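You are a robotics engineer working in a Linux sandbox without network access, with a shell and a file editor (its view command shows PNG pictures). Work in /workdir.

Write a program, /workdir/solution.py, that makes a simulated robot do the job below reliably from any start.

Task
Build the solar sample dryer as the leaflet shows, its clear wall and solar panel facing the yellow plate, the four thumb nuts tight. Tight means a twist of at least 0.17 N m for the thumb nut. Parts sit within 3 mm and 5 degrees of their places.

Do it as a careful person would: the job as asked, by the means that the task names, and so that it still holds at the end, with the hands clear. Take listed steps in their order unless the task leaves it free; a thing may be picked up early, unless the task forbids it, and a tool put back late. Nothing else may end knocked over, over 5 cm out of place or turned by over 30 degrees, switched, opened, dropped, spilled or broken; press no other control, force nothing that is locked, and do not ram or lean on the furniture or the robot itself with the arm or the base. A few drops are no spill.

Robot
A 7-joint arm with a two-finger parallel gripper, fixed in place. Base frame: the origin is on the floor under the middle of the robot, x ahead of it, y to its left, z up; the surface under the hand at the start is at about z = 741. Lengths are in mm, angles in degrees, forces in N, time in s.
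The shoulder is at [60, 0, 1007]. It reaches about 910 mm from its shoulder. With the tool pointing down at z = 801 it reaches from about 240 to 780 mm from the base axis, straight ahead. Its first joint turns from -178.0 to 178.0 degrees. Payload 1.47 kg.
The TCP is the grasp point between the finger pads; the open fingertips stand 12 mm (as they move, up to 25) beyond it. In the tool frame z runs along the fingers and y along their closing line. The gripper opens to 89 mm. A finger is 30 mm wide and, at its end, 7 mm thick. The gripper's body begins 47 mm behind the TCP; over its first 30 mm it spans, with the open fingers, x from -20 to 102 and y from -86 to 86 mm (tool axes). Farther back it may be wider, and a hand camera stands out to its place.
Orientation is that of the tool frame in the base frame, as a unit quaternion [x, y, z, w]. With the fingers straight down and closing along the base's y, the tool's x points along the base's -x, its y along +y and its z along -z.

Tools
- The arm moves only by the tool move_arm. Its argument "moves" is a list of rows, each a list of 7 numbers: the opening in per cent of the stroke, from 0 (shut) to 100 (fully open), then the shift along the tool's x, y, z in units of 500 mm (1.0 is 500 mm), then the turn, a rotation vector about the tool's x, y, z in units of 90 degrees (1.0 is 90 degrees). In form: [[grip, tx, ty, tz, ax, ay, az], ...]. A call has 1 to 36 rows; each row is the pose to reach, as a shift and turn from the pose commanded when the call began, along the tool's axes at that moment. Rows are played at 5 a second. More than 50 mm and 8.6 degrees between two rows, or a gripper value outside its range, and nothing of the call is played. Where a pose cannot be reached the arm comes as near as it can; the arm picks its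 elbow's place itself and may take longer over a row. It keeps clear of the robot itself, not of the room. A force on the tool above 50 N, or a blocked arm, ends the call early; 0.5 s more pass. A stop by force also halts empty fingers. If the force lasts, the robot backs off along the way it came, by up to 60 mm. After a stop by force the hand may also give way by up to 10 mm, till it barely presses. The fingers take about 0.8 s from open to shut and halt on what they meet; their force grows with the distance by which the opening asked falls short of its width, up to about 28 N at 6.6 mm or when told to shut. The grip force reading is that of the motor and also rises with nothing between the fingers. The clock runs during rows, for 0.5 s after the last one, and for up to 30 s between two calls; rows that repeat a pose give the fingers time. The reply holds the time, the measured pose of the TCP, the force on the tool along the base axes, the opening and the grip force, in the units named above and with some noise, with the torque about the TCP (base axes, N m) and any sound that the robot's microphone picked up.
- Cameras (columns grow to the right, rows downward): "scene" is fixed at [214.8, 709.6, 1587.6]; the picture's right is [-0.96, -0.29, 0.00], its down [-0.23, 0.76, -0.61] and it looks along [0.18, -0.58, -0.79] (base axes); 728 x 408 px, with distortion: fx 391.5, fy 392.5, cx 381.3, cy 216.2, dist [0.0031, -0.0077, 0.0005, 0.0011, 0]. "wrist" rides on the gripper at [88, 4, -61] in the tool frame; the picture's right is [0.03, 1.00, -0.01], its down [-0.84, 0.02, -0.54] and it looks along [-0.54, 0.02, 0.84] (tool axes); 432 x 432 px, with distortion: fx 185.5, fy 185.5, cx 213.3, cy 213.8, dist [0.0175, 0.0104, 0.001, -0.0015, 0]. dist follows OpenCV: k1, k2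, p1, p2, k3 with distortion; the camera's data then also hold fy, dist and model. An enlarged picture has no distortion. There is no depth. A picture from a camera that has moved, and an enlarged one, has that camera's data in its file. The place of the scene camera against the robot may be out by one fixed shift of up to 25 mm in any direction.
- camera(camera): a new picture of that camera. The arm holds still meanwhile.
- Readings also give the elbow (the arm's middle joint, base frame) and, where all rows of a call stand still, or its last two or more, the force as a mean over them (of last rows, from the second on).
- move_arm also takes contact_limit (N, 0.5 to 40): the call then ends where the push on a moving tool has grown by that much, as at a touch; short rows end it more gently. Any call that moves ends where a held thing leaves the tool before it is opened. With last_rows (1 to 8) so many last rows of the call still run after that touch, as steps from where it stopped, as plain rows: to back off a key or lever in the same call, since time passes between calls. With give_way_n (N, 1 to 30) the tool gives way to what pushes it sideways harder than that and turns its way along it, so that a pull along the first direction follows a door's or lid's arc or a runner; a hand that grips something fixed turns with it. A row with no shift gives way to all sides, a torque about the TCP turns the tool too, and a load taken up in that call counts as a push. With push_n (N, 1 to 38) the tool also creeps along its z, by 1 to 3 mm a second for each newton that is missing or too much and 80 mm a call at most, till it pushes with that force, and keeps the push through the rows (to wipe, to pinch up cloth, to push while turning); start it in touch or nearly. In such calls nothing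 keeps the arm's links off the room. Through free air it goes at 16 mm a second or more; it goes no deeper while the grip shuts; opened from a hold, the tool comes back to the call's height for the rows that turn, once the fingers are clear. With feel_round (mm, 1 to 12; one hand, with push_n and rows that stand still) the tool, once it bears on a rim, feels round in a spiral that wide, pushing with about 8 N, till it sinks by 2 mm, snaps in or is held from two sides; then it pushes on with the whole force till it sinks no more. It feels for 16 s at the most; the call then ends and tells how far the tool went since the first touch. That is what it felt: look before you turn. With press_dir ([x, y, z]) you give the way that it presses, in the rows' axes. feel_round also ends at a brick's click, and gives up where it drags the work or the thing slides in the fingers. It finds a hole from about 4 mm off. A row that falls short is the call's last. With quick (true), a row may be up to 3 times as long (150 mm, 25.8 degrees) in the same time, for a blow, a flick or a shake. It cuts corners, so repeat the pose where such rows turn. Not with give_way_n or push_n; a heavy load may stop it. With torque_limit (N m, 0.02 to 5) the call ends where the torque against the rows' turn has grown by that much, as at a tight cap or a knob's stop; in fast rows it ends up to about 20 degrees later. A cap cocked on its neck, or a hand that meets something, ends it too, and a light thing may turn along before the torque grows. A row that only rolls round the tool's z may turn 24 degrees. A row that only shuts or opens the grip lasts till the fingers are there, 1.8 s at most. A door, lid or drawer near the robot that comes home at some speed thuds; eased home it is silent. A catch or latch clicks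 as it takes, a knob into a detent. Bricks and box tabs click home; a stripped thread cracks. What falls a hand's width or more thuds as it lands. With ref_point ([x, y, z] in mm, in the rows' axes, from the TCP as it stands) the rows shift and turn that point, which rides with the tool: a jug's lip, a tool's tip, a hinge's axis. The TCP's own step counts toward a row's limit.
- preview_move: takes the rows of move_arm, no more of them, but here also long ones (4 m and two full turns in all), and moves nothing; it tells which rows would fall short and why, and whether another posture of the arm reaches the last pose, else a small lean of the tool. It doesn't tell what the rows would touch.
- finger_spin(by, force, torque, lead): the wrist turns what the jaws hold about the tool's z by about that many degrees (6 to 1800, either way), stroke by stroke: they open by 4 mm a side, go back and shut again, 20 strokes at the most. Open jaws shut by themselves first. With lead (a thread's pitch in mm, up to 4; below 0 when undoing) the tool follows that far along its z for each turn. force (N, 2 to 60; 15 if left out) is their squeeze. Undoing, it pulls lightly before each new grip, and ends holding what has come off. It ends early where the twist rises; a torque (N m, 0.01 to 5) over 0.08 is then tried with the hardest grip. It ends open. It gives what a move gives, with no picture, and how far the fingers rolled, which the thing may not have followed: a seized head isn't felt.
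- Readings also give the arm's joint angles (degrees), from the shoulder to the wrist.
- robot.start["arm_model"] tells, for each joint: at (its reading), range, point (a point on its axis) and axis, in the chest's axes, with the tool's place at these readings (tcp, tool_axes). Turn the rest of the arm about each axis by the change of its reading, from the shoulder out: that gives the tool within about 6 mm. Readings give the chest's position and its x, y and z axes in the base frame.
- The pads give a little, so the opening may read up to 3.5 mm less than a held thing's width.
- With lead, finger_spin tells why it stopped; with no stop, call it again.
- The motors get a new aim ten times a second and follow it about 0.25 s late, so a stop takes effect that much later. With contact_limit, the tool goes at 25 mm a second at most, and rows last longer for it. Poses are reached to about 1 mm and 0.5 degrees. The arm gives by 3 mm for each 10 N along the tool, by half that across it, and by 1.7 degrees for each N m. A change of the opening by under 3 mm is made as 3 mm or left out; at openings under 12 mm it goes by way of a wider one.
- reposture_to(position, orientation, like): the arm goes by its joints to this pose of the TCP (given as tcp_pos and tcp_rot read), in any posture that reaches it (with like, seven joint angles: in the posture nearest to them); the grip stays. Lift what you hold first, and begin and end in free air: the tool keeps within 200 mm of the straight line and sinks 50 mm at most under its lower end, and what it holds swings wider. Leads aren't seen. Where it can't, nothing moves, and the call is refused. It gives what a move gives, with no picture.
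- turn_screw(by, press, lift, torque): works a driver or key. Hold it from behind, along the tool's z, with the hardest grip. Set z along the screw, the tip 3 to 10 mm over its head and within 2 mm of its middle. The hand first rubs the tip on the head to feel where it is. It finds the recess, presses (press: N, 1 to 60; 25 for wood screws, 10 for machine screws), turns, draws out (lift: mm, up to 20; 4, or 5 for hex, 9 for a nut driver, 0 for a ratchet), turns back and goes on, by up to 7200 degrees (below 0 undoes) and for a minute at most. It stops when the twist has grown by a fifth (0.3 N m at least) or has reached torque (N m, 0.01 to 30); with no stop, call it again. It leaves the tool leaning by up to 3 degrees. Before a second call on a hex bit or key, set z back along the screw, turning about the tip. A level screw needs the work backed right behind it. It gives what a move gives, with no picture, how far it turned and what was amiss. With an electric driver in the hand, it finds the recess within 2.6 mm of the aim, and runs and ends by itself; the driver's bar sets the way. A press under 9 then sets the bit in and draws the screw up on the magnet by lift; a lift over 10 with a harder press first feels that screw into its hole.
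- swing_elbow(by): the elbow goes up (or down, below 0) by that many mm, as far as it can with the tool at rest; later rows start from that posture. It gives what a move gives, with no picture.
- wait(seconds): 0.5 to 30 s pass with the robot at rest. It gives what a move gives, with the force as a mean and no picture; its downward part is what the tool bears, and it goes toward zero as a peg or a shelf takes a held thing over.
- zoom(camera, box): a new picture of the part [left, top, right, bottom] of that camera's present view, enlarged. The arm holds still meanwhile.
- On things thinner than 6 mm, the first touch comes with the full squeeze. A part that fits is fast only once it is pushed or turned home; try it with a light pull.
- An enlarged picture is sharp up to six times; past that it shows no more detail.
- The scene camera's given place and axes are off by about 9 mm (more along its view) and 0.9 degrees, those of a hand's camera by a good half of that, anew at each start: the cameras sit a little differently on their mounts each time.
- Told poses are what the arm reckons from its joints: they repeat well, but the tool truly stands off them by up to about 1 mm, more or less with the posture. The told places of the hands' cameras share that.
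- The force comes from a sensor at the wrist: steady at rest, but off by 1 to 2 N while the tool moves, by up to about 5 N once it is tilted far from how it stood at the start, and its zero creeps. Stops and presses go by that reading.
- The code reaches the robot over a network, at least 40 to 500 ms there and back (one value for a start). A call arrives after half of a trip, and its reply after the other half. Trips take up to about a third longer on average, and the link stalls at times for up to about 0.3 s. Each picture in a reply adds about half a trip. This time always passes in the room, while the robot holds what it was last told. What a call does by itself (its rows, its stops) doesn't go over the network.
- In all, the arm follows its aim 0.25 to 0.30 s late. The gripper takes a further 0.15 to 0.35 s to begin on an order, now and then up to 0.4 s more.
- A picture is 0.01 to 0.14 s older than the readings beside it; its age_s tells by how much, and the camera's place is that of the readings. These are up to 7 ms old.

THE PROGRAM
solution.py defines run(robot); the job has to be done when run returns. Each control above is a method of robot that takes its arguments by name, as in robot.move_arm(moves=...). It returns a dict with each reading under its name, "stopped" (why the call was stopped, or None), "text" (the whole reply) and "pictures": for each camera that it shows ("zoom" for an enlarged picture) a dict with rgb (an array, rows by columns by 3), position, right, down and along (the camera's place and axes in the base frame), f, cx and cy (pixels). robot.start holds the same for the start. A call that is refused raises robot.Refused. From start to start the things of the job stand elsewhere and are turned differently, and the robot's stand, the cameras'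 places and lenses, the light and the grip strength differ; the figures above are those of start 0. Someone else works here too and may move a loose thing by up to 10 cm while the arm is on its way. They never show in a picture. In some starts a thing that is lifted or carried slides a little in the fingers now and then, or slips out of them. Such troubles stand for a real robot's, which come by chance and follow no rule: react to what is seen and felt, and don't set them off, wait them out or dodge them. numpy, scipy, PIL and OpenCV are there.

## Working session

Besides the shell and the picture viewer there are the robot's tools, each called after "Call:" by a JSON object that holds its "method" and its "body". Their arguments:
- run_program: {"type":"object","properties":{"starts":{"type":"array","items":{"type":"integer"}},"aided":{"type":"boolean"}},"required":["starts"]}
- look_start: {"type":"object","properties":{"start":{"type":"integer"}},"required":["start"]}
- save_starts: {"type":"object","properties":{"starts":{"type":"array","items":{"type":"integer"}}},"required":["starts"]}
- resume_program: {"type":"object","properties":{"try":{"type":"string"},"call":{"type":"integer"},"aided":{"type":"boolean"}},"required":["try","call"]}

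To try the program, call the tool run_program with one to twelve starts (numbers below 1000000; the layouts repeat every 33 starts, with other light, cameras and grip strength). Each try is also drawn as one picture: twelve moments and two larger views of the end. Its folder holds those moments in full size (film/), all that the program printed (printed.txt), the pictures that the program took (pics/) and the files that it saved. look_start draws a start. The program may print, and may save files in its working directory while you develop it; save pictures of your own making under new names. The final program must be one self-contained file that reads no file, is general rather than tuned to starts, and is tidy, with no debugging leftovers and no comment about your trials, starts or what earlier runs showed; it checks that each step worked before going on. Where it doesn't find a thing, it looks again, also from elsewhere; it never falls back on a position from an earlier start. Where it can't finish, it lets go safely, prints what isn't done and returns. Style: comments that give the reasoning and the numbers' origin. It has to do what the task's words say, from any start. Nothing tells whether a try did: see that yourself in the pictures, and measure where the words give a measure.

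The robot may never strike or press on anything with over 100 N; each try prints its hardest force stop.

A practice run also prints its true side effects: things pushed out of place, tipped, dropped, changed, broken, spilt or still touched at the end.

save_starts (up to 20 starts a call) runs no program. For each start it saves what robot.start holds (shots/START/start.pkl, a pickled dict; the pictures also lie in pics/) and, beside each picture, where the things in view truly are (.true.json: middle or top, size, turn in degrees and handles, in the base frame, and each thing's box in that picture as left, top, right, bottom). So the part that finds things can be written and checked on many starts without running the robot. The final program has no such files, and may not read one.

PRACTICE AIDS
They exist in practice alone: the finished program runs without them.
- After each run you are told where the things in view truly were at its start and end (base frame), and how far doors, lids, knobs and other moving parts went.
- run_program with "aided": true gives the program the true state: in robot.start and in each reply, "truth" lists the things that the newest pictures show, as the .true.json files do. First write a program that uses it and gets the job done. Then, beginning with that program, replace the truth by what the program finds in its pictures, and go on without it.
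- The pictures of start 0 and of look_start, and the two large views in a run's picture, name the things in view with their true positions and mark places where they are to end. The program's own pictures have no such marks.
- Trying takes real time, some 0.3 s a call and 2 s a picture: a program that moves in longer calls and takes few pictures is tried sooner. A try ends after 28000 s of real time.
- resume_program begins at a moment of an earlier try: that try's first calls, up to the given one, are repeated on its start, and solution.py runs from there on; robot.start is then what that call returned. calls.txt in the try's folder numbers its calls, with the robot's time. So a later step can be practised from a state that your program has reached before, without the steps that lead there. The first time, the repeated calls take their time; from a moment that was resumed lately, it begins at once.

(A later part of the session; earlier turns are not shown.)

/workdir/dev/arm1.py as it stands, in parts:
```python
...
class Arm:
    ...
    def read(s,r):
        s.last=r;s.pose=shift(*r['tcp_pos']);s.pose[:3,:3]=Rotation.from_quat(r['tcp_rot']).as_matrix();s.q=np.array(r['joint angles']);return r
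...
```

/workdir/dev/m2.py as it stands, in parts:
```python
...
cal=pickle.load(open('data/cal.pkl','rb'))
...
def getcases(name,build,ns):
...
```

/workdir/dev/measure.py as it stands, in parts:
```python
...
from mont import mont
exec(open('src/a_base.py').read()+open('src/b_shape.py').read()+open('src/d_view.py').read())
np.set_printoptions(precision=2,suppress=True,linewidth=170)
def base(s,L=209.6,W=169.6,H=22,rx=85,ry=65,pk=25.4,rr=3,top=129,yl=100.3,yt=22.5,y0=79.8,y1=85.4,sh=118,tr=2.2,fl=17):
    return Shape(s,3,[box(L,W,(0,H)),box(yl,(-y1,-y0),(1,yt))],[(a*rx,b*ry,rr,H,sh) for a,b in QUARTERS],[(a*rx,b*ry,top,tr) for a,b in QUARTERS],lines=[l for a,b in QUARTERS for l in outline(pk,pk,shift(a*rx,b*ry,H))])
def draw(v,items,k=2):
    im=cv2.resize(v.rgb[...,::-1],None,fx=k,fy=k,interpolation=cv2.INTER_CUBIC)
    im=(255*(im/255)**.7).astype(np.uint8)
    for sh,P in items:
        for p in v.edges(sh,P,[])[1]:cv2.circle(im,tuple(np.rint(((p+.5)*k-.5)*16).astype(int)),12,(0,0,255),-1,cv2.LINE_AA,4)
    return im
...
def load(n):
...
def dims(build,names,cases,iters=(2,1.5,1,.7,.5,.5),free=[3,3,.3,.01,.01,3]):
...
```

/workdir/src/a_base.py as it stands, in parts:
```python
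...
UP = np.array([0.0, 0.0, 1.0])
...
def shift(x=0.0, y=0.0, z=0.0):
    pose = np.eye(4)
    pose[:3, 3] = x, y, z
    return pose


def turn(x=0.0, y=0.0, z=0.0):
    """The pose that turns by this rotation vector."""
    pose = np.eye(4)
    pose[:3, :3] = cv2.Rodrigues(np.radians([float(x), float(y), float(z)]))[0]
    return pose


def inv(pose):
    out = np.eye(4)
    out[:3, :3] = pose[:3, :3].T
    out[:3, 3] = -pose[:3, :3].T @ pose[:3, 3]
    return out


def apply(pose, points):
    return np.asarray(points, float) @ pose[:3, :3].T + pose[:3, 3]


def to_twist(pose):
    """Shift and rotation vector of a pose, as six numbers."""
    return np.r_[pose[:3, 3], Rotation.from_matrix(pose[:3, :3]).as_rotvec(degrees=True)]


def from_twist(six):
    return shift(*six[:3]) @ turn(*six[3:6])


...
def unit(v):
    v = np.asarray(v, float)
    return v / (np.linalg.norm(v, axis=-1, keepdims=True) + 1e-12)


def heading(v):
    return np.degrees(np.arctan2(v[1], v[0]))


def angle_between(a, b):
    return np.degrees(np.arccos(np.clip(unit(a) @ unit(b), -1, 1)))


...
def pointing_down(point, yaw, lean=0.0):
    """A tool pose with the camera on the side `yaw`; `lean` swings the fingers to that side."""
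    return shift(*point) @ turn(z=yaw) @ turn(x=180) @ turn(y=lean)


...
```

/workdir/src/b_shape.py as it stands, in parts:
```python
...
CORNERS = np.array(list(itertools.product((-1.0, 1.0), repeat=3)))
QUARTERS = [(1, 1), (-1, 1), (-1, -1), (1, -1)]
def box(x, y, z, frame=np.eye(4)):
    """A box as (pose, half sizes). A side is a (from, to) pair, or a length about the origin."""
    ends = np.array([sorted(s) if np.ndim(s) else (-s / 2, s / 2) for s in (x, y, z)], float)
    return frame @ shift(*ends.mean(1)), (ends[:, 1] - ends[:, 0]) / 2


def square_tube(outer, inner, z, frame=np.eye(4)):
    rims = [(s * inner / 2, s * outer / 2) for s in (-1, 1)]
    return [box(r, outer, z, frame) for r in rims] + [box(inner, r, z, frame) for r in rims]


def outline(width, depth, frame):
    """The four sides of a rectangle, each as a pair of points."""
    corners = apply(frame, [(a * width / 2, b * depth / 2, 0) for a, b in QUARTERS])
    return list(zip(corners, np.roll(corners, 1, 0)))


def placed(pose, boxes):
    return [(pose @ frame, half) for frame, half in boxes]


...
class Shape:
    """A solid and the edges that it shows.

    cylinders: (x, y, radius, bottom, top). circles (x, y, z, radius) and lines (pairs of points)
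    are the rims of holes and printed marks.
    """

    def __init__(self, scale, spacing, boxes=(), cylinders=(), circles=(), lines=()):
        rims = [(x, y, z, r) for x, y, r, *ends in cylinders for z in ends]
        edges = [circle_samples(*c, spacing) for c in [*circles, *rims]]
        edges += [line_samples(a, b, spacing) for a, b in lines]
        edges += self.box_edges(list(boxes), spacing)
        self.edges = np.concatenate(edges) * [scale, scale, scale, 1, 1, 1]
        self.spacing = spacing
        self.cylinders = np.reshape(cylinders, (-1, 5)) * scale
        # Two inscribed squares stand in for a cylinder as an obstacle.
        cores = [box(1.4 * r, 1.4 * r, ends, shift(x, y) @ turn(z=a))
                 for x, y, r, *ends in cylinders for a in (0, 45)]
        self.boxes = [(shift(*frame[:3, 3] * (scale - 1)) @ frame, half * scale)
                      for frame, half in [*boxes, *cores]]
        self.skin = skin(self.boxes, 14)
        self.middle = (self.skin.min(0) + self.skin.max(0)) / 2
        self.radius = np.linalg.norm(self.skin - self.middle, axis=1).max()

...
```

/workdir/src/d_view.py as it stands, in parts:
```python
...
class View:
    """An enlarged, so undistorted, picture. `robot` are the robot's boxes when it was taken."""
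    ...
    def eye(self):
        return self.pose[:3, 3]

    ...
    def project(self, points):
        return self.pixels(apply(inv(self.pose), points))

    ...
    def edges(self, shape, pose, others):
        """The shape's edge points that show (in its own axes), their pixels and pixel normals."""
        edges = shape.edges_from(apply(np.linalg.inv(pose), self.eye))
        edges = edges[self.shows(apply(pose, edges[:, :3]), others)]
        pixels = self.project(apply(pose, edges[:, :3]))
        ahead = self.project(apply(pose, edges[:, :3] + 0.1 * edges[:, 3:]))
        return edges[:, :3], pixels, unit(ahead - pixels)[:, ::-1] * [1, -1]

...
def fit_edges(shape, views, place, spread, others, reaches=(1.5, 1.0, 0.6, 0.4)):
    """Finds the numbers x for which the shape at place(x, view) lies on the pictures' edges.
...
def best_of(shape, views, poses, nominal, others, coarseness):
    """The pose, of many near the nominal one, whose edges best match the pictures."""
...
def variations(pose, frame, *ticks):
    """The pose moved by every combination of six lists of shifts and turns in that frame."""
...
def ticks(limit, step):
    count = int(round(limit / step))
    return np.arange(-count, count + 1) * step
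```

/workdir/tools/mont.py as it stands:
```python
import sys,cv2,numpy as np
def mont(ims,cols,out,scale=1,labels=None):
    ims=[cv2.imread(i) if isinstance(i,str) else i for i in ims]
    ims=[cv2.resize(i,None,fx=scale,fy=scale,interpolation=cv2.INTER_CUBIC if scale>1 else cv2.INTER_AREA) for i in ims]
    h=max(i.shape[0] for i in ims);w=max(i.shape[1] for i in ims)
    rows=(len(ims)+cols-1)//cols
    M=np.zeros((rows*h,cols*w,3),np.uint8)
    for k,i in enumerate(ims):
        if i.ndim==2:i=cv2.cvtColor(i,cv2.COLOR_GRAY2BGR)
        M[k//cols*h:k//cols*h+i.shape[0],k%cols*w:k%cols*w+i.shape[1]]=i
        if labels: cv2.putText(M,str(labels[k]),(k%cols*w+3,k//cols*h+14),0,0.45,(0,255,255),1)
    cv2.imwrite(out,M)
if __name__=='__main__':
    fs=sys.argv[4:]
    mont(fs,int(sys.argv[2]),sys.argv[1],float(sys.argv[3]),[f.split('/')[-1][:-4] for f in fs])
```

Call:
{"method": "run_program", "body": {"starts": [2,8], "aided": true}}

```text
start 2: the program ran to its end; ended at 233 s after 175 calls; force stops 0; side effects: none; picture: runs/008_start2/film.png
truly, at the start (base frame, mm): dryer base middle [548.0, 258.0, 814.0], turned 173.0 degrees; grooved post middle [483.0, 122.0, 797.0], turned 79.0 degrees; grooved post middle [300.0, -210.0, 797.0], turned 96.0 degrees; grooved post middle [381.0, 188.0, 797.0], turned -109.0 degrees; grooved post middle [390.0, 126.0, 797.0], turned 17.0 degrees; louvred wall middle [491.0, 470.0, 797.0], turned -94.0 degrees; louvred wall middle [527.0, 467.0, 797.0], turned -94.0 degrees; clear wall middle [563.0, 465.0, 797.0], turned -94.0 degrees; black wall middle [599.0, 463.0, 797.0], turned -94.0 degrees; drying screen middle [346.0, 452.0, 768.0], turned -82.0 degrees; drying screen middle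 [413.0, 718.0, 768.0], turned 135.0 degrees; dryer roof middle [360.0, -44.0, 762.0], turned 15.0 degrees; dryer fan middle [718.0, -111.0, 763.0], turned 104.0 degrees; square mast middle [390.0, -195.0, 793.0], turned -94.0 degrees; solar panel middle [472.0, -244.0, 772.0], turned -174.0 degrees; thumb nut middle [266.0, 418.0, 756.0], turned -6.0 degrees
truly, at the end (base frame, mm): dryer base middle [548.0, 258.0, 814.0], turned 173.0 degrees; grooved post middle [483.0, 122.0, 797.0], turned 79.0 degrees; grooved post middle [300.0, -210.0, 797.0], turned 96.0 degrees; grooved post middle [381.0, 188.0, 797.0], turned -109.0 degrees; grooved post middle [390.0, 126.0, 797.0], turned 17.0 degrees; louvred wall middle [491.0, 470.0, 797.0], turned -94.0 degrees; louvred wall middle [527.0, 467.0, 797.0], turned -94.0 degrees; clear wall middle [563.0, 465.0, 797.0], turned -94.0 degrees; black wall middle [599.0, 463.0, 797.0], turned -94.0 degrees; drying screen middle [346.0, 452.0, 768.0], turned -82.0 degrees; drying screen middle [413.0, 718.0, 768.0], turned 135.0 degrees; dryer roof middle [360.0, -44.0, 762.0], turned 15.0 degrees; square mast middle [390.0, -195.0, 793.0], turned -94.0 degrees; solar panel middle [472.0, -244.0, 772.0], turned -174.0 degrees; thumb nut middle [266.0, 418.0, 756.0], turned -6.0 degrees; thumb nut middle [444.0, 565.0, 756.0], turned 116.0 degrees

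start 8: the program ran to its end; ended at 291 s after 179 calls; force stops 0; side effects: none; picture: runs/008_start8/film.png
truly, at the start (base frame, mm): dryer base middle [505.0, 309.0, 808.0], turned -42.0 degrees; grooved post middle [648.0, 341.0, 791.0], turned -28.0 degrees; grooved post middle [432.0, 145.0, 791.0], turned -11.0 degrees; grooved post middle [632.0, 174.0, 791.0], turned -81.0 degrees; grooved post middle [749.0, 24.0, 791.0], turned 170.0 degrees; louvred wall middle [384.0, 520.0, 792.0], turned -57.0 degrees; louvred wall middle [414.0, 540.0, 792.0], turned -57.0 degrees; clear wall middle [444.0, 559.0, 792.0], turned -57.0 degrees; black wall middle [475.0, 578.0, 792.0], turned -57.0 degrees; drying screen middle [295.0, 412.0, 763.0], turned -67.0 degrees; drying screen middle [285.0, 689.0, 763.0], turned -105.0 degrees; dryer roof middle [563.0, 15.0, 757.0], turned -48.0 degrees; dryer fan middle [713.0, 155.0, 758.0], turned -158.0 degrees; square mast middle [699.0, -74.0, 787.0], turned -57.0 degrees; solar panel middle [831.0, -43.0, 763.0], turned -64.0 degrees; thumb nut middle [316.0, 217.0, 751.0], turned -178.0 degrees
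truly, at the end (base frame, mm): dryer base middle [505.0, 309.0, 808.0], turned -42.0 degrees; grooved post middle [648.0, 341.0, 791.0], turned -28.0 degrees; grooved post middle [432.0, 145.0, 791.0], turned -11.0 degrees; grooved post middle [632.0, 174.0, 791.0], turned -81.0 degrees; grooved post middle [749.0, 24.0, 791.0], turned 170.0 degrees; louvred wall middle [384.0, 520.0, 792.0], turned -57.0 degrees; louvred wall middle [414.0, 540.0, 792.0], turned -57.0 degrees; drying screen middle [295.0, 412.0, 763.0], turned -67.0 degrees; drying screen middle [285.0, 689.0, 763.0], turned -105.0 degrees; dryer roof middle [563.0, 15.0, 757.0], turned -48.0 degrees; dryer fan middle [713.0, 155.0, 758.0], turned -158.0 degrees; square mast middle [699.0, -74.0, 787.0], turned -57.0 degrees; solar panel middle [831.0, -43.0, 763.0], turned -64.0 degrees; thumb nut middle [316.0, 217.0, 751.0], turned -178.0 degrees; thumb nut middle [364.0, 209.0, 751.0], turned 96.0 degrees; thumb nut middle [344.0, 314.0, 751.0], turned -19.0 degrees
```

```bash
cd /workdir; cp runs/008_start2/data.pkl data/102.pkl; cp runs/008_start8/data.pkl data/108.pkl; grep -h "TOUCH\|^UP" runs/008_*/printed.txt; grep -A14 -m1 STOP runs/008_start2/printed.txt; R=runs/008_start8/pics; F=($(ls $R/*zoom.png)); python3 tools/mont.py v/a.png 2 1.3 ${F[@]:15:4}
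```

```text
TOUCH 3 3.6 [548.1, 258.1, 796.9] [0.1, -0.1, 0.3]
UP [-0.3 -0.5 -0.2]
TOUCH 15 13.3 [548.2, 257.9, 797.0] [0.0, 0.0, 0.4]
UP [-0.6 -0.2 -0.2]
TOUCH 30 26.5 [547.9, 257.9, 797.1] [-0.1, -0.3, 0.4]
UP [0.  0.1 0.4]
TOUCH 45 40.3 [548.1, 258.2, 796.0] [0.1, 0.0, 0.4]
UP [-0.8  0.  -0.3]
TOUCH 60 53.6 [548.1, 257.8, 794.1] [0.0, -0.2, 0.8]
UP [-0.2 -0.2  0.1]
TOUCH 80 71.5 [547.9, 257.3, 790.3] [0.4, -0.4, 1.0]
UP [0.  0.7 0.3]
TOUCH 100 88.9 [547.9, 258.6, 784.3] [0.0, 0.2, 0.7]
UP [ 0.1  0.1 -0.4]
TOUCH 3 2.6 [505.1, 309.7, 791.0] [0.0, 0.1, 0.5]
UP [-0.7 -0.7 -0.1]
TOUCH 15 12.9 [504.7, 308.4, 791.4] [-0.2, 0.3, 0.7]
UP [ 0.4 -0.7 -0.7]
TOUCH 30 26.7 [505.4, 309.3, 791.2] [-0.1, 0.1, 0.1]
UP [-1.  -0.8 -0.3]
TOUCH 45 39.9 [505.6, 308.9, 790.2] [-0.2, 0.0, 0.6]
UP [-1.4 -0.4  0.4]
TOUCH 60 52.8 [504.4, 309.2, 788.5] [-0.1, 0.0, 0.7]
UP [-0.4 -0.7  0. ]
TOUCH 80 71.0 [504.7, 308.6, 784.6] [0.1, 0.3, 0.7]
UP [-0.4 -0.4 -0.2]
TOUCH 100 88.8 [505.3, 309.5, 778.6] [-0.6, 0.1, 0.7]
UP [-0.5 -1.   0. ]
STOP time: 178.9
tcp_pos: [548.0, 258.1, 796.8]
tcp_rot: [0.749, 0.662, 0.001, 0.0]
contact_force: [0.0, -0.3, 0.8]
ft_torque: [0.03, 0.04, -0.02]
gripper_width: 3.6
grip_force: 0.3
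joint angles: [16.0, 28.9, 12.9, 108.5, -9.0, 43.5, -49.0]
elbow: [236.1, 63.0, 1238.9]
joints allow a turn about the tool's z of: [260.0, -150.0]
chest position: [0.0, 0.1, 1007.0]
chest axes: [[1.0, 0.0, 0.0], [0.0, 1.0, 0.0], [0.0, 0.0, 1.0]]
stopped in row 9: the force on the tool changed by as much as was asked; the commanded pose now lies on the row's line, as far along as the tool got
TOUCH 3 3.6 [548.1, 258.1, 796.9] [0.1, -0.1, 0.3]
UP [-0.3 -0.5 -0.2]
```

View /workdir/v/a.png

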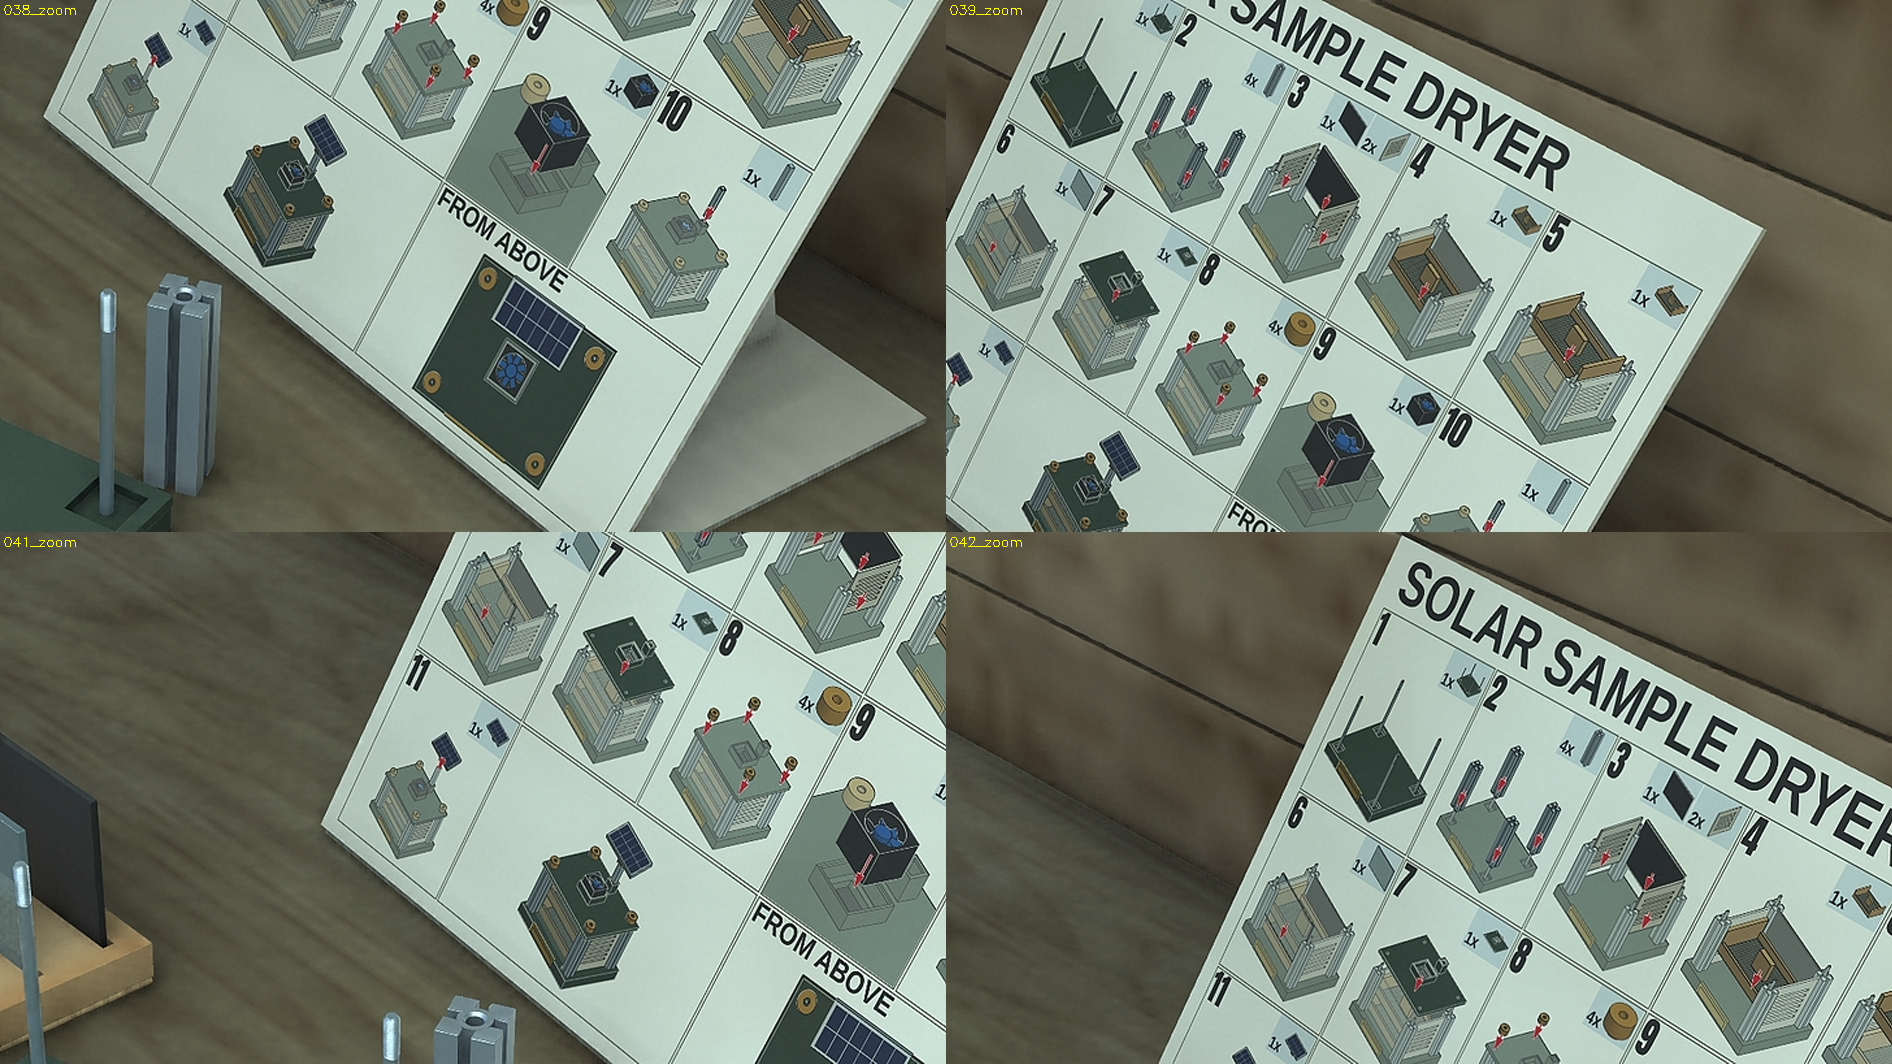

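```bash
cd /workdir
cat > dev/m3.py <<'E'
import sys;sys.path.insert(0,'dev')
from m2 import *
def panel(s,L=110,W=55,t=5,a=20,z=35,y=0,cl=103,cw=50,so=20,sy=0):
    F=shift(0,y,z)@turn(x=a)
    return Shape(s,3,[box(L,W,(-t,0),F),box(so,so,(0,27),shift(y=sy))],lines=outline(cl,cw,F))
def rack(s,L=154,l=114,t=4,h=92,p=36,RL=170,RW=144,RH=20,oy=0):
    return Shape(s,3,[box(x,t,(4,h),shift(y=(k-3)*p)) for k,x in enumerate((l,l,L,L))]+[box(RL,RW,(0,RH),shift(y=-54+oy))])
def holder(s,w=12,h=80,t=10,ht=81,so=28,sh=24,y0=22,y1=122,W=50,H=6,py=90,pw=11,ph=30):
    return Shape(s,2,[box(w,w,(6,h)),box(so,so,(1,sh)),box(W,(-y0,y1),(0,H)),box(pw,pw,(1,ph),shift(y=py))],lines=outline(t,t,shift(z=ht)))
def nut(s,r=12,h=13,ri=3.5):return Shape(s,1.5,[],[(0,0,r,0,h)],[(0,0,h,ri)])
E={}
for n in(102,108):
    out,truth,mount,C,B,s=load(n)
    ps=[p for tag,p,_,_ in out if tag=='conv']
    for a,b in((ps[3],ps[0]),(ps[4],ps[1]),(ps[5],ps[2]),(ps[5],ps[0])):
        k=a['f']/b['f'];M=np.float32([[1/k,0,b['cx']-a['cx']/k],[0,1/k,b['cy']-a['cy']/k]]);g=lambda p:p['rgb'].mean(2).astype(np.float32)
        M2=cv2.findTransformECC(cv2.GaussianBlur(g(a),(0,0),k*.7),g(b),M.copy(),cv2.MOTION_AFFINE,(3,200,1e-7),None,1)[1];print('conv',((M2-M)@[216,216,1])/(1-1/k),end=' ')
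    print()
    v=View([p for tag,p,_,_ in out if tag=='sbase'][0],np.eye(4),[],.01);sh=base(s)
    F=v.pose.copy();F[:3,3]=B[:3,3]
    Q=best_of(sh,[v],variations(B,F,ticks(50,2),ticks(50,2),ticks(20,20),[0],[0],[0]),B,[],2);F[:3,3]=Q[:3,3]
    x,q=fit_edges(sh,[v],lambda x,_:F@from_twist(x)@inv(F)@Q,[5,5,15,1,1,1],[],(3,2,1.5,1,.7,.5));Q=F@from_twist(x)@inv(F)@Q
    CS=inv(v.pose)@B@inv(Q)@v.pose;print(q,to_twist(CS));E[n]=out,truth,C,B,s,CS
def cases(name,build):
    cs=[]
    for n,(out,truth,C,B,s,CS) in E.items():
        V=[View(p,CS,[],.3) for tag,p,_,_ in out if tag=='s'+name]+[View(p,C,[],.2) for tag,p,_,_ in out if tag==name]
        t=min((t for t in truth if t['name']==name),key=lambda t:np.linalg.norm(V[1].project(np.array(t['centre']))-216))
        if t['tilt']:continue
        P=shift(*t['centre'][:2],B[2,3])@turn(z=t['yaw']);v=V[0];F=v.pose
        Q=best_of(build(s),[v],variations(P,F,ticks(4,.25),ticks(4,.25),[0],[0],[0],[0]),P,[],1);v.pose=P@inv(Q)@v.pose
        cs.append([V,P,s])
    return cs
if __name__=='__main__':
    ims=[]
    for name,build,keys in(('grooved post',post,'w g h ri'),('thumb nut',nut,'r h ri'),('dryer fan',fan,'w h r hub'),('square mast',holder,'w h t ht so sh y0 y1 W H py pw ph'),('drying screen',screen,'L W e he t hs hl hw hh'),('dryer roof',roof,'L W t fo fi fh fy so si sh sy hr v'),('solar panel',panel,'L W t a z cl cw so sy'),('black wall',rack,'L l t h p RL RW RH oy')):
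        cs=cases(name,build)
        if name=='solar panel':cs+=getcases(name,build,(0,1,4,6,7,10,15))
        d=dims(build,keys.split(),cs,(4,3,2,2,1.5,1,1,.7,.5) if build in(rack,holder,panel) else(2,1.5,1,1,.7,.5))
        c=cs[0 if build in(panel,rack,screen) else 1];v=c[0][0 if build!=panel else 1];im=draw(v,[(build(c[2],**d),c[1])],1.15);w=im.shape[1]
        ims.append(im[:,w//2-248:w//2+248])
    mont(ims,4,'v/a.png')
E
python3 dev/m3.py | sed 's/([0-9.]*)//g'
```

```text
102 cam [-2.87  3.12 -1.93 -0.19 -0.06 -0.33] base [-0.12  0.83  0.44] -0.29 size [210. 170. 129.] [210.0, 170.0, 129.0] 0.71
conv [-0.49 -0.24] conv [-0.39 -0.45] conv [ 0.21 -0.52] conv [ 0.11 -0.38] 
0.6992357655946224 [11.28 -6.79 16.31 -0.45 -0.53  0.68]
108 cam [ 1.15  3.01  1.53 -0.11  0.28  0.54] base [-0.34 -0.22  0.08] 0.17 size [208.82 169.04 128.28] [209.0, 169.0, 128.0] 0.74
conv [-0.38 -0.27] conv [-0.26 -0.61] conv [-0.08 -0.51] conv [-0.18 -0.56] 
0.7205177321903998 [  5.31   7.82 -12.99  -0.04   0.25  -0.76]
post w=23.87 g=4.93 h=94.74 ri=4.62
nut r=12.24 h=13.27 ri=3.88
fan w=43.74 h=27.56 r=19.06 hub=7.54
holder w=12.02 h=77.80 t=9.85 ht=79.26 so=28.15 sh=22.12 y0=19.95 y1=121.54 W=49.61 H=2.99 py=89.93 pw=11.64 ph=31.00
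screen L=161.58 W=101.68 e=7.89 he=36.20 t=5.77 hs=14.36 hl=39.43 hw=11.77 hh=32.60
roof L=203.82 W=163.96 t=5.53 fo=52.16 fi=46.79 fh=19.62 fy=0.01 so=20.85 si=13.04 sh=25.44 sy=59.89 hr=3.56 v=35.97
panel L=109.80 W=55.85 t=6.10 a=19.77 z=35.30 cl=102.27 cw=49.08 so=23.42 sy=-0.14
rack L=153.03 l=113.78 t=4.13 h=89.99 p=35.90 RL=174.18 RW=142.17 RH=19.76 oy=1.31
```

View /workdir/v/a.png

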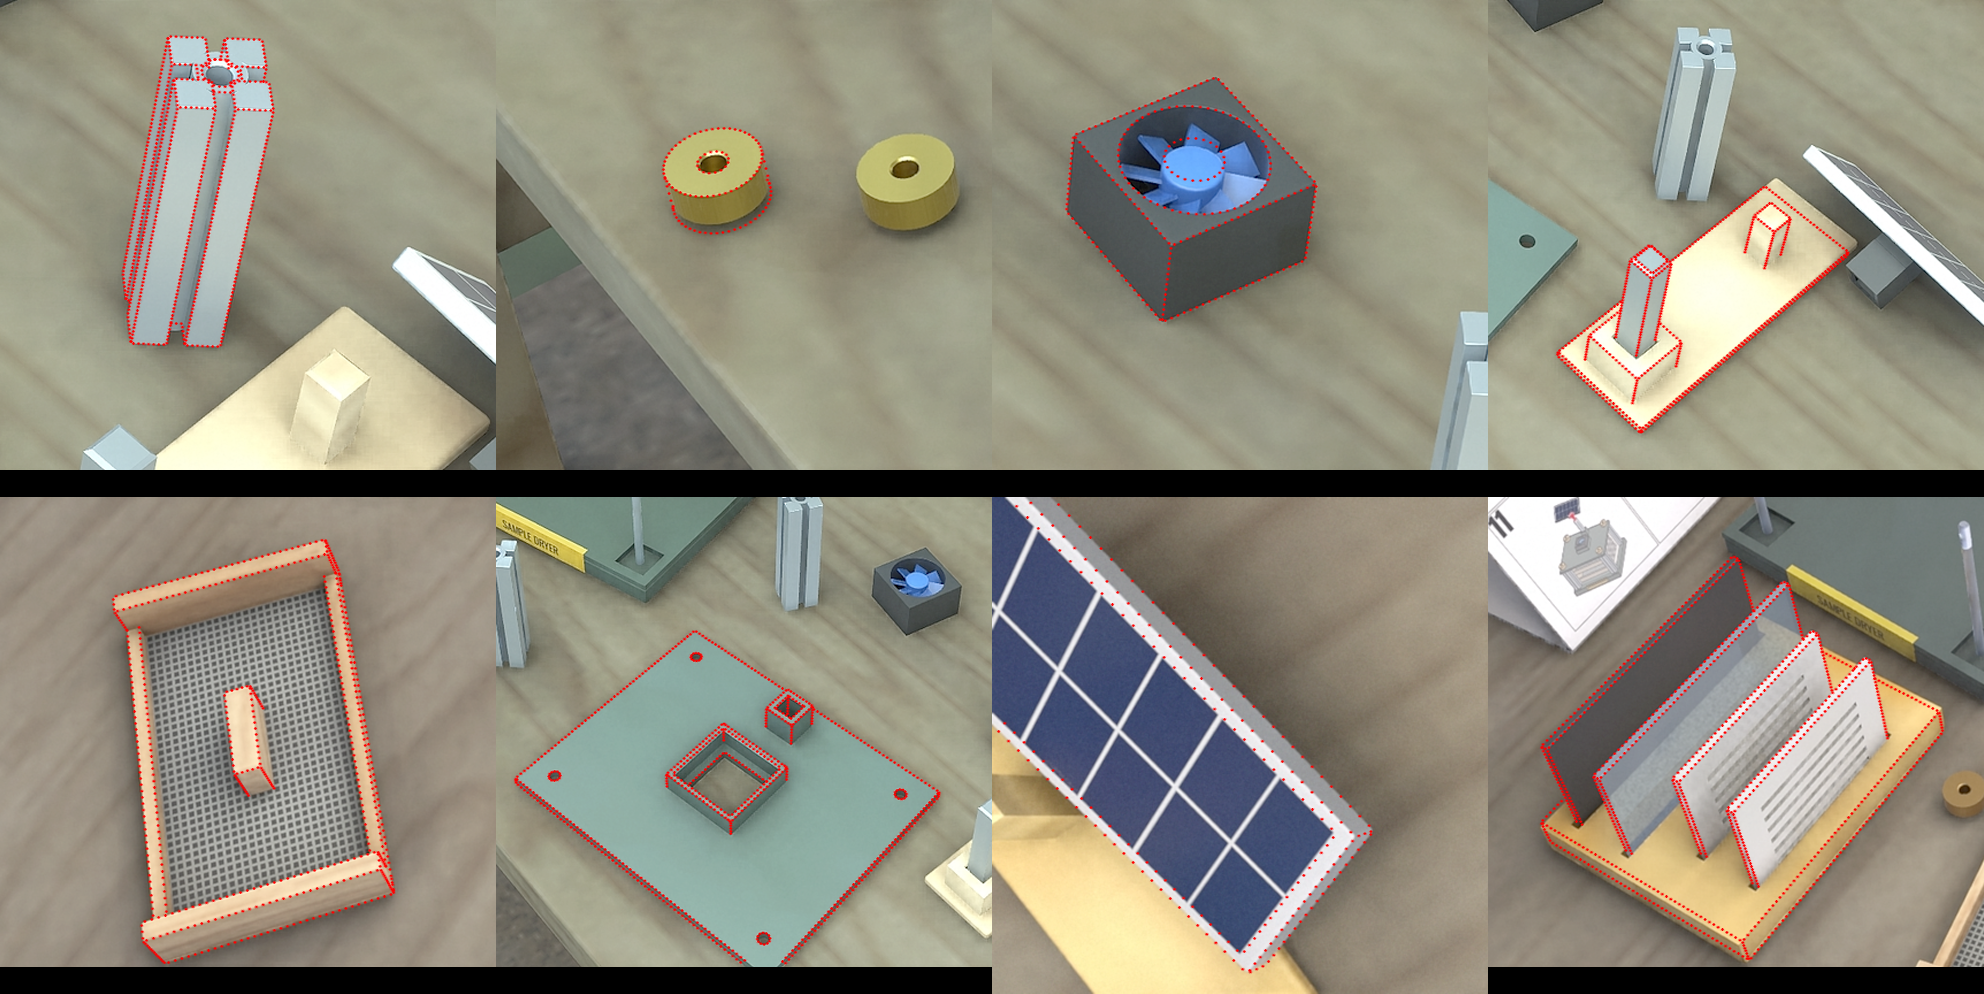

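```bash
cd /workdir; cat > src/c_models.py <<'E'
# ---------------------------------------------------------------------------------------------
# The kit. Sizes are measured from enlarged pictures, for a base 210 mm long; all parts share one
# scale, which is measured on the base. A part's origin is the middle of its foot. The base's
# yellow plate, and the low edge of the solar panel, are on the side of -y.
# ---------------------------------------------------------------------------------------------

RODS = [(85 * a, 65 * b) for a, b in QUARTERS]
POCKET_FLOOR, DECK, EAVES, ROOF_TOP, ROD_TOP = 15, 22, 110, 116, 129  # heights over the bench
WALL_HEIGHT, LONG_WALL, SHORT_WALL = 88, 153.6, 113.6
SCREEN_HEIGHT, HANDLE_TOP = 37.5, 33.5
MAST_Y, MAST_LENGTH = 60, 75  # the mast's socket lies behind the roof's middle
PANEL_BORE = 20  # depth of the socket under the panel
PANEL_FACE = shift(z=33) @ turn(x=20) @ shift(z=3)
RACK_SLOTS, RACK_FLOOR = (-54, -18, 18, 54), 4
HOLDER_FLOOR, HOLDER_PEG = 6, 90  # the holder's origin lies under the mast's place


def make_shapes(scale):
    sides = (-1, 1)
    cell_x, cell_y = 102.4 / 6, 49.0 / 2
    cells = [PANEL_FACE @ shift((i - 2.5) * cell_x, j * cell_y / 2) for i in range(6) for j in sides]
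    rack = box(179, 143, (0, 20))
    return {
        "base": Shape(
            scale, 3, [box(209.6, 169.6, (0, DECK)), box(100.3, (-85.4, -79.7), (2, DECK + 0.4))],
            cylinders=[(x, y, 3, DECK, 119) for x, y in RODS],
            circles=[(x, y, ROD_TOP, 2.1) for x, y in RODS],
            lines=[line for x, y in RODS for line in outline(25.4, 25.4, shift(x, y, DECK))]),
        "post": Shape(
            scale, 2, [box((2.45 * a, 11.93 * a), (2.45 * b, 11.93 * b), (0, 95)) for a, b in QUARTERS],
            circles=[(0, 0, z, 4.6) for z in (0, 95)], filling=[box(13, 13, (0, 95))]),
        "long wall": Shape(scale, 2, [box(LONG_WALL, 3.9, (0, WALL_HEIGHT))]),
        "short wall": Shape(scale, 2, [box(SHORT_WALL, 3.9, (0, WALL_HEIGHT))]),
        "screen": Shape(
            scale, 3, [box((73 * s, 80.9 * s), 101.8, (0, SCREEN_HEIGHT)) for s in sides]
            + [box(146, (45.1 * s, 50.9 * s), (0, 15.5)) for s in sides]
            + [box(39.6, 11.8, (3, HANDLE_TOP)), box(146, 90.2, (0, 3))]),
        "roof": Shape(
            scale, 3, [box(203.8, 163.8, (0, 6))] + square_tube(52.2, 46, (6, 20))
            + square_tube(20.9, 13, (6, 26), shift(y=MAST_Y)),
            circles=[(x, y, 6, 3.6) for x, y in RODS], lines=outline(36, 36, shift(z=6))),
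        "nut": Shape(scale, 1.5, cylinders=[(0, 0, 12.2, 3, 14)], circles=[(0, 0, 14, 3.7)],
                     filling=[box(12, 12, (0, 3))]),
        "fan": Shape(scale, 2, [box(43.8, 43.8, (0, 28))], circles=[(0, 0, 28, 19)]),
        "mast": Shape(
            scale, 2, [box(12, 12, (1.3, MAST_LENGTH - 1.3))], filling=[box(9.8, 9.8, (0, MAST_LENGTH))],
            lines=[line for z in (0, MAST_LENGTH) for line in outline(9.9, 9.9, shift(z=z))]),
        "panel": Shape(
            scale, 3, [box(109.9, 55.9, (-6, 0), PANEL_FACE), box(21, 21, (0, 30))],
            lines=[line for cell in cells for line in outline(cell_x - 0.6, cell_y - 0.6, cell)]),
        "rack": Shape(scale, 4, [rack]),
        "full rack": Shape(scale, 4, [rack] + [box(SHORT_WALL, 3.9, (20, 92), shift(y=y))
                                               for y in RACK_SLOTS]),
        "holder": Shape(scale, 3, [box(49.6, (-20, 129), (0, HOLDER_FLOOR)),
                                   box(28, 28, (HOLDER_FLOOR, 23)),
                                   box(11.7, 11.7, (HOLDER_FLOOR, 32), shift(y=HOLDER_PEG))]),
    }


# ---------------------------------------------------------------------------------------------
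# The robot's own geometry, from its data sheet and its arm model
# ---------------------------------------------------------------------------------------------

SHOULDER = np.array([60.0, 0.0, 1007.0])
UPPER_ARM, UPPER_CRANK = 297.7, 10.16  # length, and angle to the axis of joint 3
FOREARM, FORE_CRANK = 351.2, 12.75  # length, and angle to the axis of joint 5
WRIST_ASIDE, WRIST_BEHIND = 76.0, 247.0  # from the TCP to where joints 5 and 6 cross
STROKE = 89.0
ROUGH_BENCH = 741.0  # good to about 10 mm; only aims the first pictures


def fingertip(opening):
    """How far the tips stand beyond the TCP (measured by touch): the fingers swing on arcs."""
    return np.interp(opening, [0, 27, 40, 54, 72, 89], [25.4, 25.4, 24.5, 22.7, 18.8, 12.9])


def hand_boxes(opening, camera):
    """The hand in the tool's axes, the two pads first. camera: its pose on the tool."""
    tip, inner = fingertip(opening), opening / 2
    fingers = [(30, (inner, inner + 7), (tip - 38, tip)),
               (20, (inner + 2, inner + 13), (tip - 45, tip - 22)),
               (24, (inner, inner + 22), (tip - 66, tip - 42)),
               (20, (10, inner + 43), (-92, tip - 62))]
    boxes = [box(x, (s * y[0], s * y[1]), z) for x, y, z in fingers for s in (-1, 1)]
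    return boxes + [box(42, 104, (-80, -47)), box(76, 108, (-150, -80)), box(84, 84, (-250, -150)),
                    box((-66, -30), 50, (-140, -80)),  # the cable box on the back of the hand
                    box(30, 30, (-32, -1), camera), box((30, 95), 16, (-140, -85))]


def posture(pose):
    """Joint angles that reach a pose with the elbow straight up, and the wrist's distance."""
    x, z, tcp = pose[:3, 0], pose[:3, 2], pose[:3, 3] - SHOULDER
    fore = unit(tcp * [1, 1, 0])
    for _ in range(7):  # the wrist's place and the forearm's direction depend on each other
        aside = unit(fore - z * (fore @ z))
        wrist = tcp - WRIST_BEHIND * z - WRIST_ASIDE * aside
        span = np.linalg.norm(wrist)
        d = min(max(span, 100), UPPER_ARM + FOREARM - 0.01)
        bend = np.degrees(np.arccos((d * d - UPPER_ARM**2 - FOREARM**2) / (2 * UPPER_ARM * FOREARM)))
        lift = np.degrees(np.arccos((UPPER_ARM**2 + d * d - FOREARM**2) / (2 * UPPER_ARM * d)))
        j2 = np.degrees(np.arccos(wrist[2] / span)) - lift - UPPER_CRANK
        j4 = bend + UPPER_CRANK + FORE_CRANK
        out = unit(wrist * [1, 1, 0])
        fore = unit(0.5 * fore + out * np.sin(np.radians(j2 + j4)) + UP * np.cos(np.radians(j2 + j4)))
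    hinge, side = unit(np.cross(fore, z)), np.array([-out[1], out[0], 0])
    j5 = heading([side @ hinge, np.cross(side, hinge) @ fore])
    j7 = heading([aside @ x, -aside @ pose[:3, 1]])
    return np.array([heading(wrist), j2, 0, j4, j5, angle_between(fore, z), j7]), span


def strain(pose):
    """Zero for a comfortable pose, one at the edge of what the arm can do, more beyond it."""
    joints, span = posture(pose)
    return max(0, (span - 590) / 55, (joints[3] - 160) / 17, (abs(joints[6]) - 125) / 45,
               (abs(joints[4]) - 70) / 50, (22 - joints[5]) / 14,
               (-45 - joints[1]) / 25)  # leaning far back, the elbow nears the camera's pole


def to_polar(pose):
    """Bearing and distance from joint 1, height, the tool's tilt (two numbers) and its roll.

    A straight line in these numbers goes round the robot and never through the roll's end stop.
    """
    offset = pose[:3, 3] - SHOULDER
    local = turn(x=180) @ turn(z=-heading(offset)) @ pose
    tilt = unit(np.cross(UP, local[:3, 2])) * angle_between(UP, local[:3, 2])
    roll = heading((turn(*-tilt) @ local)[:3, 0])
    return np.array([heading(offset), np.hypot(*offset[:2]), pose[2, 3], *tilt[:2], roll])


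def from_polar(six):
    bearing, distance, height, tilt_x, tilt_y, roll = six
    return pointing_down(at_bearing(bearing, distance, height), bearing) @ turn(tilt_x, tilt_y) @ turn(z=roll)


def at_bearing(bearing, distance, height):
    return apply(shift(*SHOULDER[:2]) @ turn(z=bearing), [distance, 0, height])


def bearing_of(point):
    return heading(point - SHOULDER), np.hypot(*(point - SHOULDER)[:2])


E
python3 - <<'E'
s=open('src/b_shape.py').read()
s=s.replace("circles=(), lines=()):","circles=(), lines=(), filling=()):").replace("in [*boxes, *cores]]","in [*boxes, *cores, *filling]]").replace("are the rims of holes and printed marks.","are the rims of holes and printed marks. filling: boxes that are solid but show no edges.")
s=s.replace("""        # Two inscribed squares stand in for a cylinder as an obstacle.
        cores = [box(1.4 * r, 1.4 * r, ends, shift(x, y) @ turn(z=a))
                 for x, y, r, *ends in cylinders for a in (0, 45)]""","""        # A fan of inscribed boxes stands in for a cylinder as an obstacle.
        cores = [box(1.84 * r, 0.76 * r, ends, shift(x, y) @ turn(z=a))
                 for x, y, r, *ends in cylinders for a in (0, 45, 90, 135)]""")
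open('src/b_shape.py','w').write(s)
E
cat > dev/m4.py <<'E'
import sys;sys.path.insert(0,'dev')
import io,contextlib
with contextlib.redirect_stdout(io.StringIO()):
    from m3 import *
exec(open('src/c_models.py').read())
def wire(v,boxes,k=1.15):
    im=draw(v,[],k)
    for F,h in boxes:
        c=apply(F,CORNERS*h);l=apply(inv(v.pose),c);p=(v.project(c)+.5)*k
        for i in range(8):
            for j in(1,2,4):
                if not i&j and min(l[i,2],l[i|j,2])>5:cv2.line(im,tuple(p[i].astype(int)),tuple(p[i|j].astype(int)),(0,0,255),1,cv2.LINE_AA)
    w=im.shape[1];return im[:,max(0,w//2-248):w//2+248]
ims=[]
for n in(108,):
    out,truth,C,B,s,CS=E[n];mount=pickle.load(open(f'data/{n}.pkl','rb'))[2]@C
    F=[o for o in out if o[0]=='sfingers']
    for i in(0,2,4):tag,p,T,w=F[i];ims.append(wire(View(p,CS,[],1),placed(T,hand_boxes(w,mount))))
    F=[o for o in out if o[0]=='fingers']
    for i in(0,2):tag,p,T,w=F[i];ims.append(wire(View(p,C,[],1),placed(T,hand_boxes(w,mount))))
    sh=make_shapes(s)['panel'];t=[t for t in truth if t['name']=='solar panel'][0]
    V=[View(p,CS,[],1) for tag,p,_,_ in out if tag=='ssolar panel']+[View(p,C,[],.3) for tag,p,_,_ in out if tag=='solar panel']
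    from scipy.spatial import ConvexHull
    H=ConvexHull(sh.skin);best=[]
    for e in np.unique(H.equations.round(3),axis=0):
        a=angle_between(e[:3],-UP);print(e,round(a,1))
        if 60<a<72:
            R=turn(*unit(np.cross(e[:3],-UP))*a)
            for yaw in range(0,360,15):
                P=turn(z=yaw)@R;P[:3,3]=np.array(t['centre'])-P[:3,:3]@sh.middle;P[2,3]=B[2,3]-e[3];Fr=shift(*t['centre'])
                P=best_of(sh,V[1:3],variations(P,Fr,ticks(2,2),ticks(2,2),[0],[0],[0],ticks(8,1)),P,[],1)
                x,q=fit_edges(sh,V,lambda x,_:Fr@from_twist(x)@inv(Fr)@P,[2,2,1,2,2,2],[],(2,1.5,1,.5));best.append((q,Fr@from_twist(x)@inv(Fr)@P,x))
    q,P,x=max(best,key=lambda b:b[0]);print(q,x)
    for v in(V[0],V[2],V[1]):
        x,q=fit_edges(sh,[v],lambda x,_:shift(*x)@P,[1,1,1],[]);im=draw(v,[(sh,shift(*x)@P)],1.15);w=im.shape[1];ims.append(im[:,w//2-248:w//2+248])
mont(ims,4,'v/a.png')
E
python3 dev/m4.py
```

```text
[ -1.     0.    -0.   -54.64] 90.0
[-0.58  0.28 -0.77 -8.96] 40.0
[-0.42 -0.   -0.91 -4.39] 24.9
[  0.    -0.94  -0.34 -16.57] 70.0
[-0.   -0.81 -0.58 -8.49] 54.5
[ -0.    -0.34   0.94 -33.82] 160.0
[-0.  0. -1. -0.] 0.0
[ 0.    0.92 -0.39 -9.62] 67.1
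[ -0.     0.94   0.34 -39.02] 110.0
[ 0.42 -0.   -0.91 -4.39] 24.9
[ 0.58  0.28 -0.77 -8.96] 40.0
[  1.    -0.     0.   -54.64] 90.0
0.6792219752018772 [-1.03 -1.16  1.29  0.2  -0.43  2.68]
```

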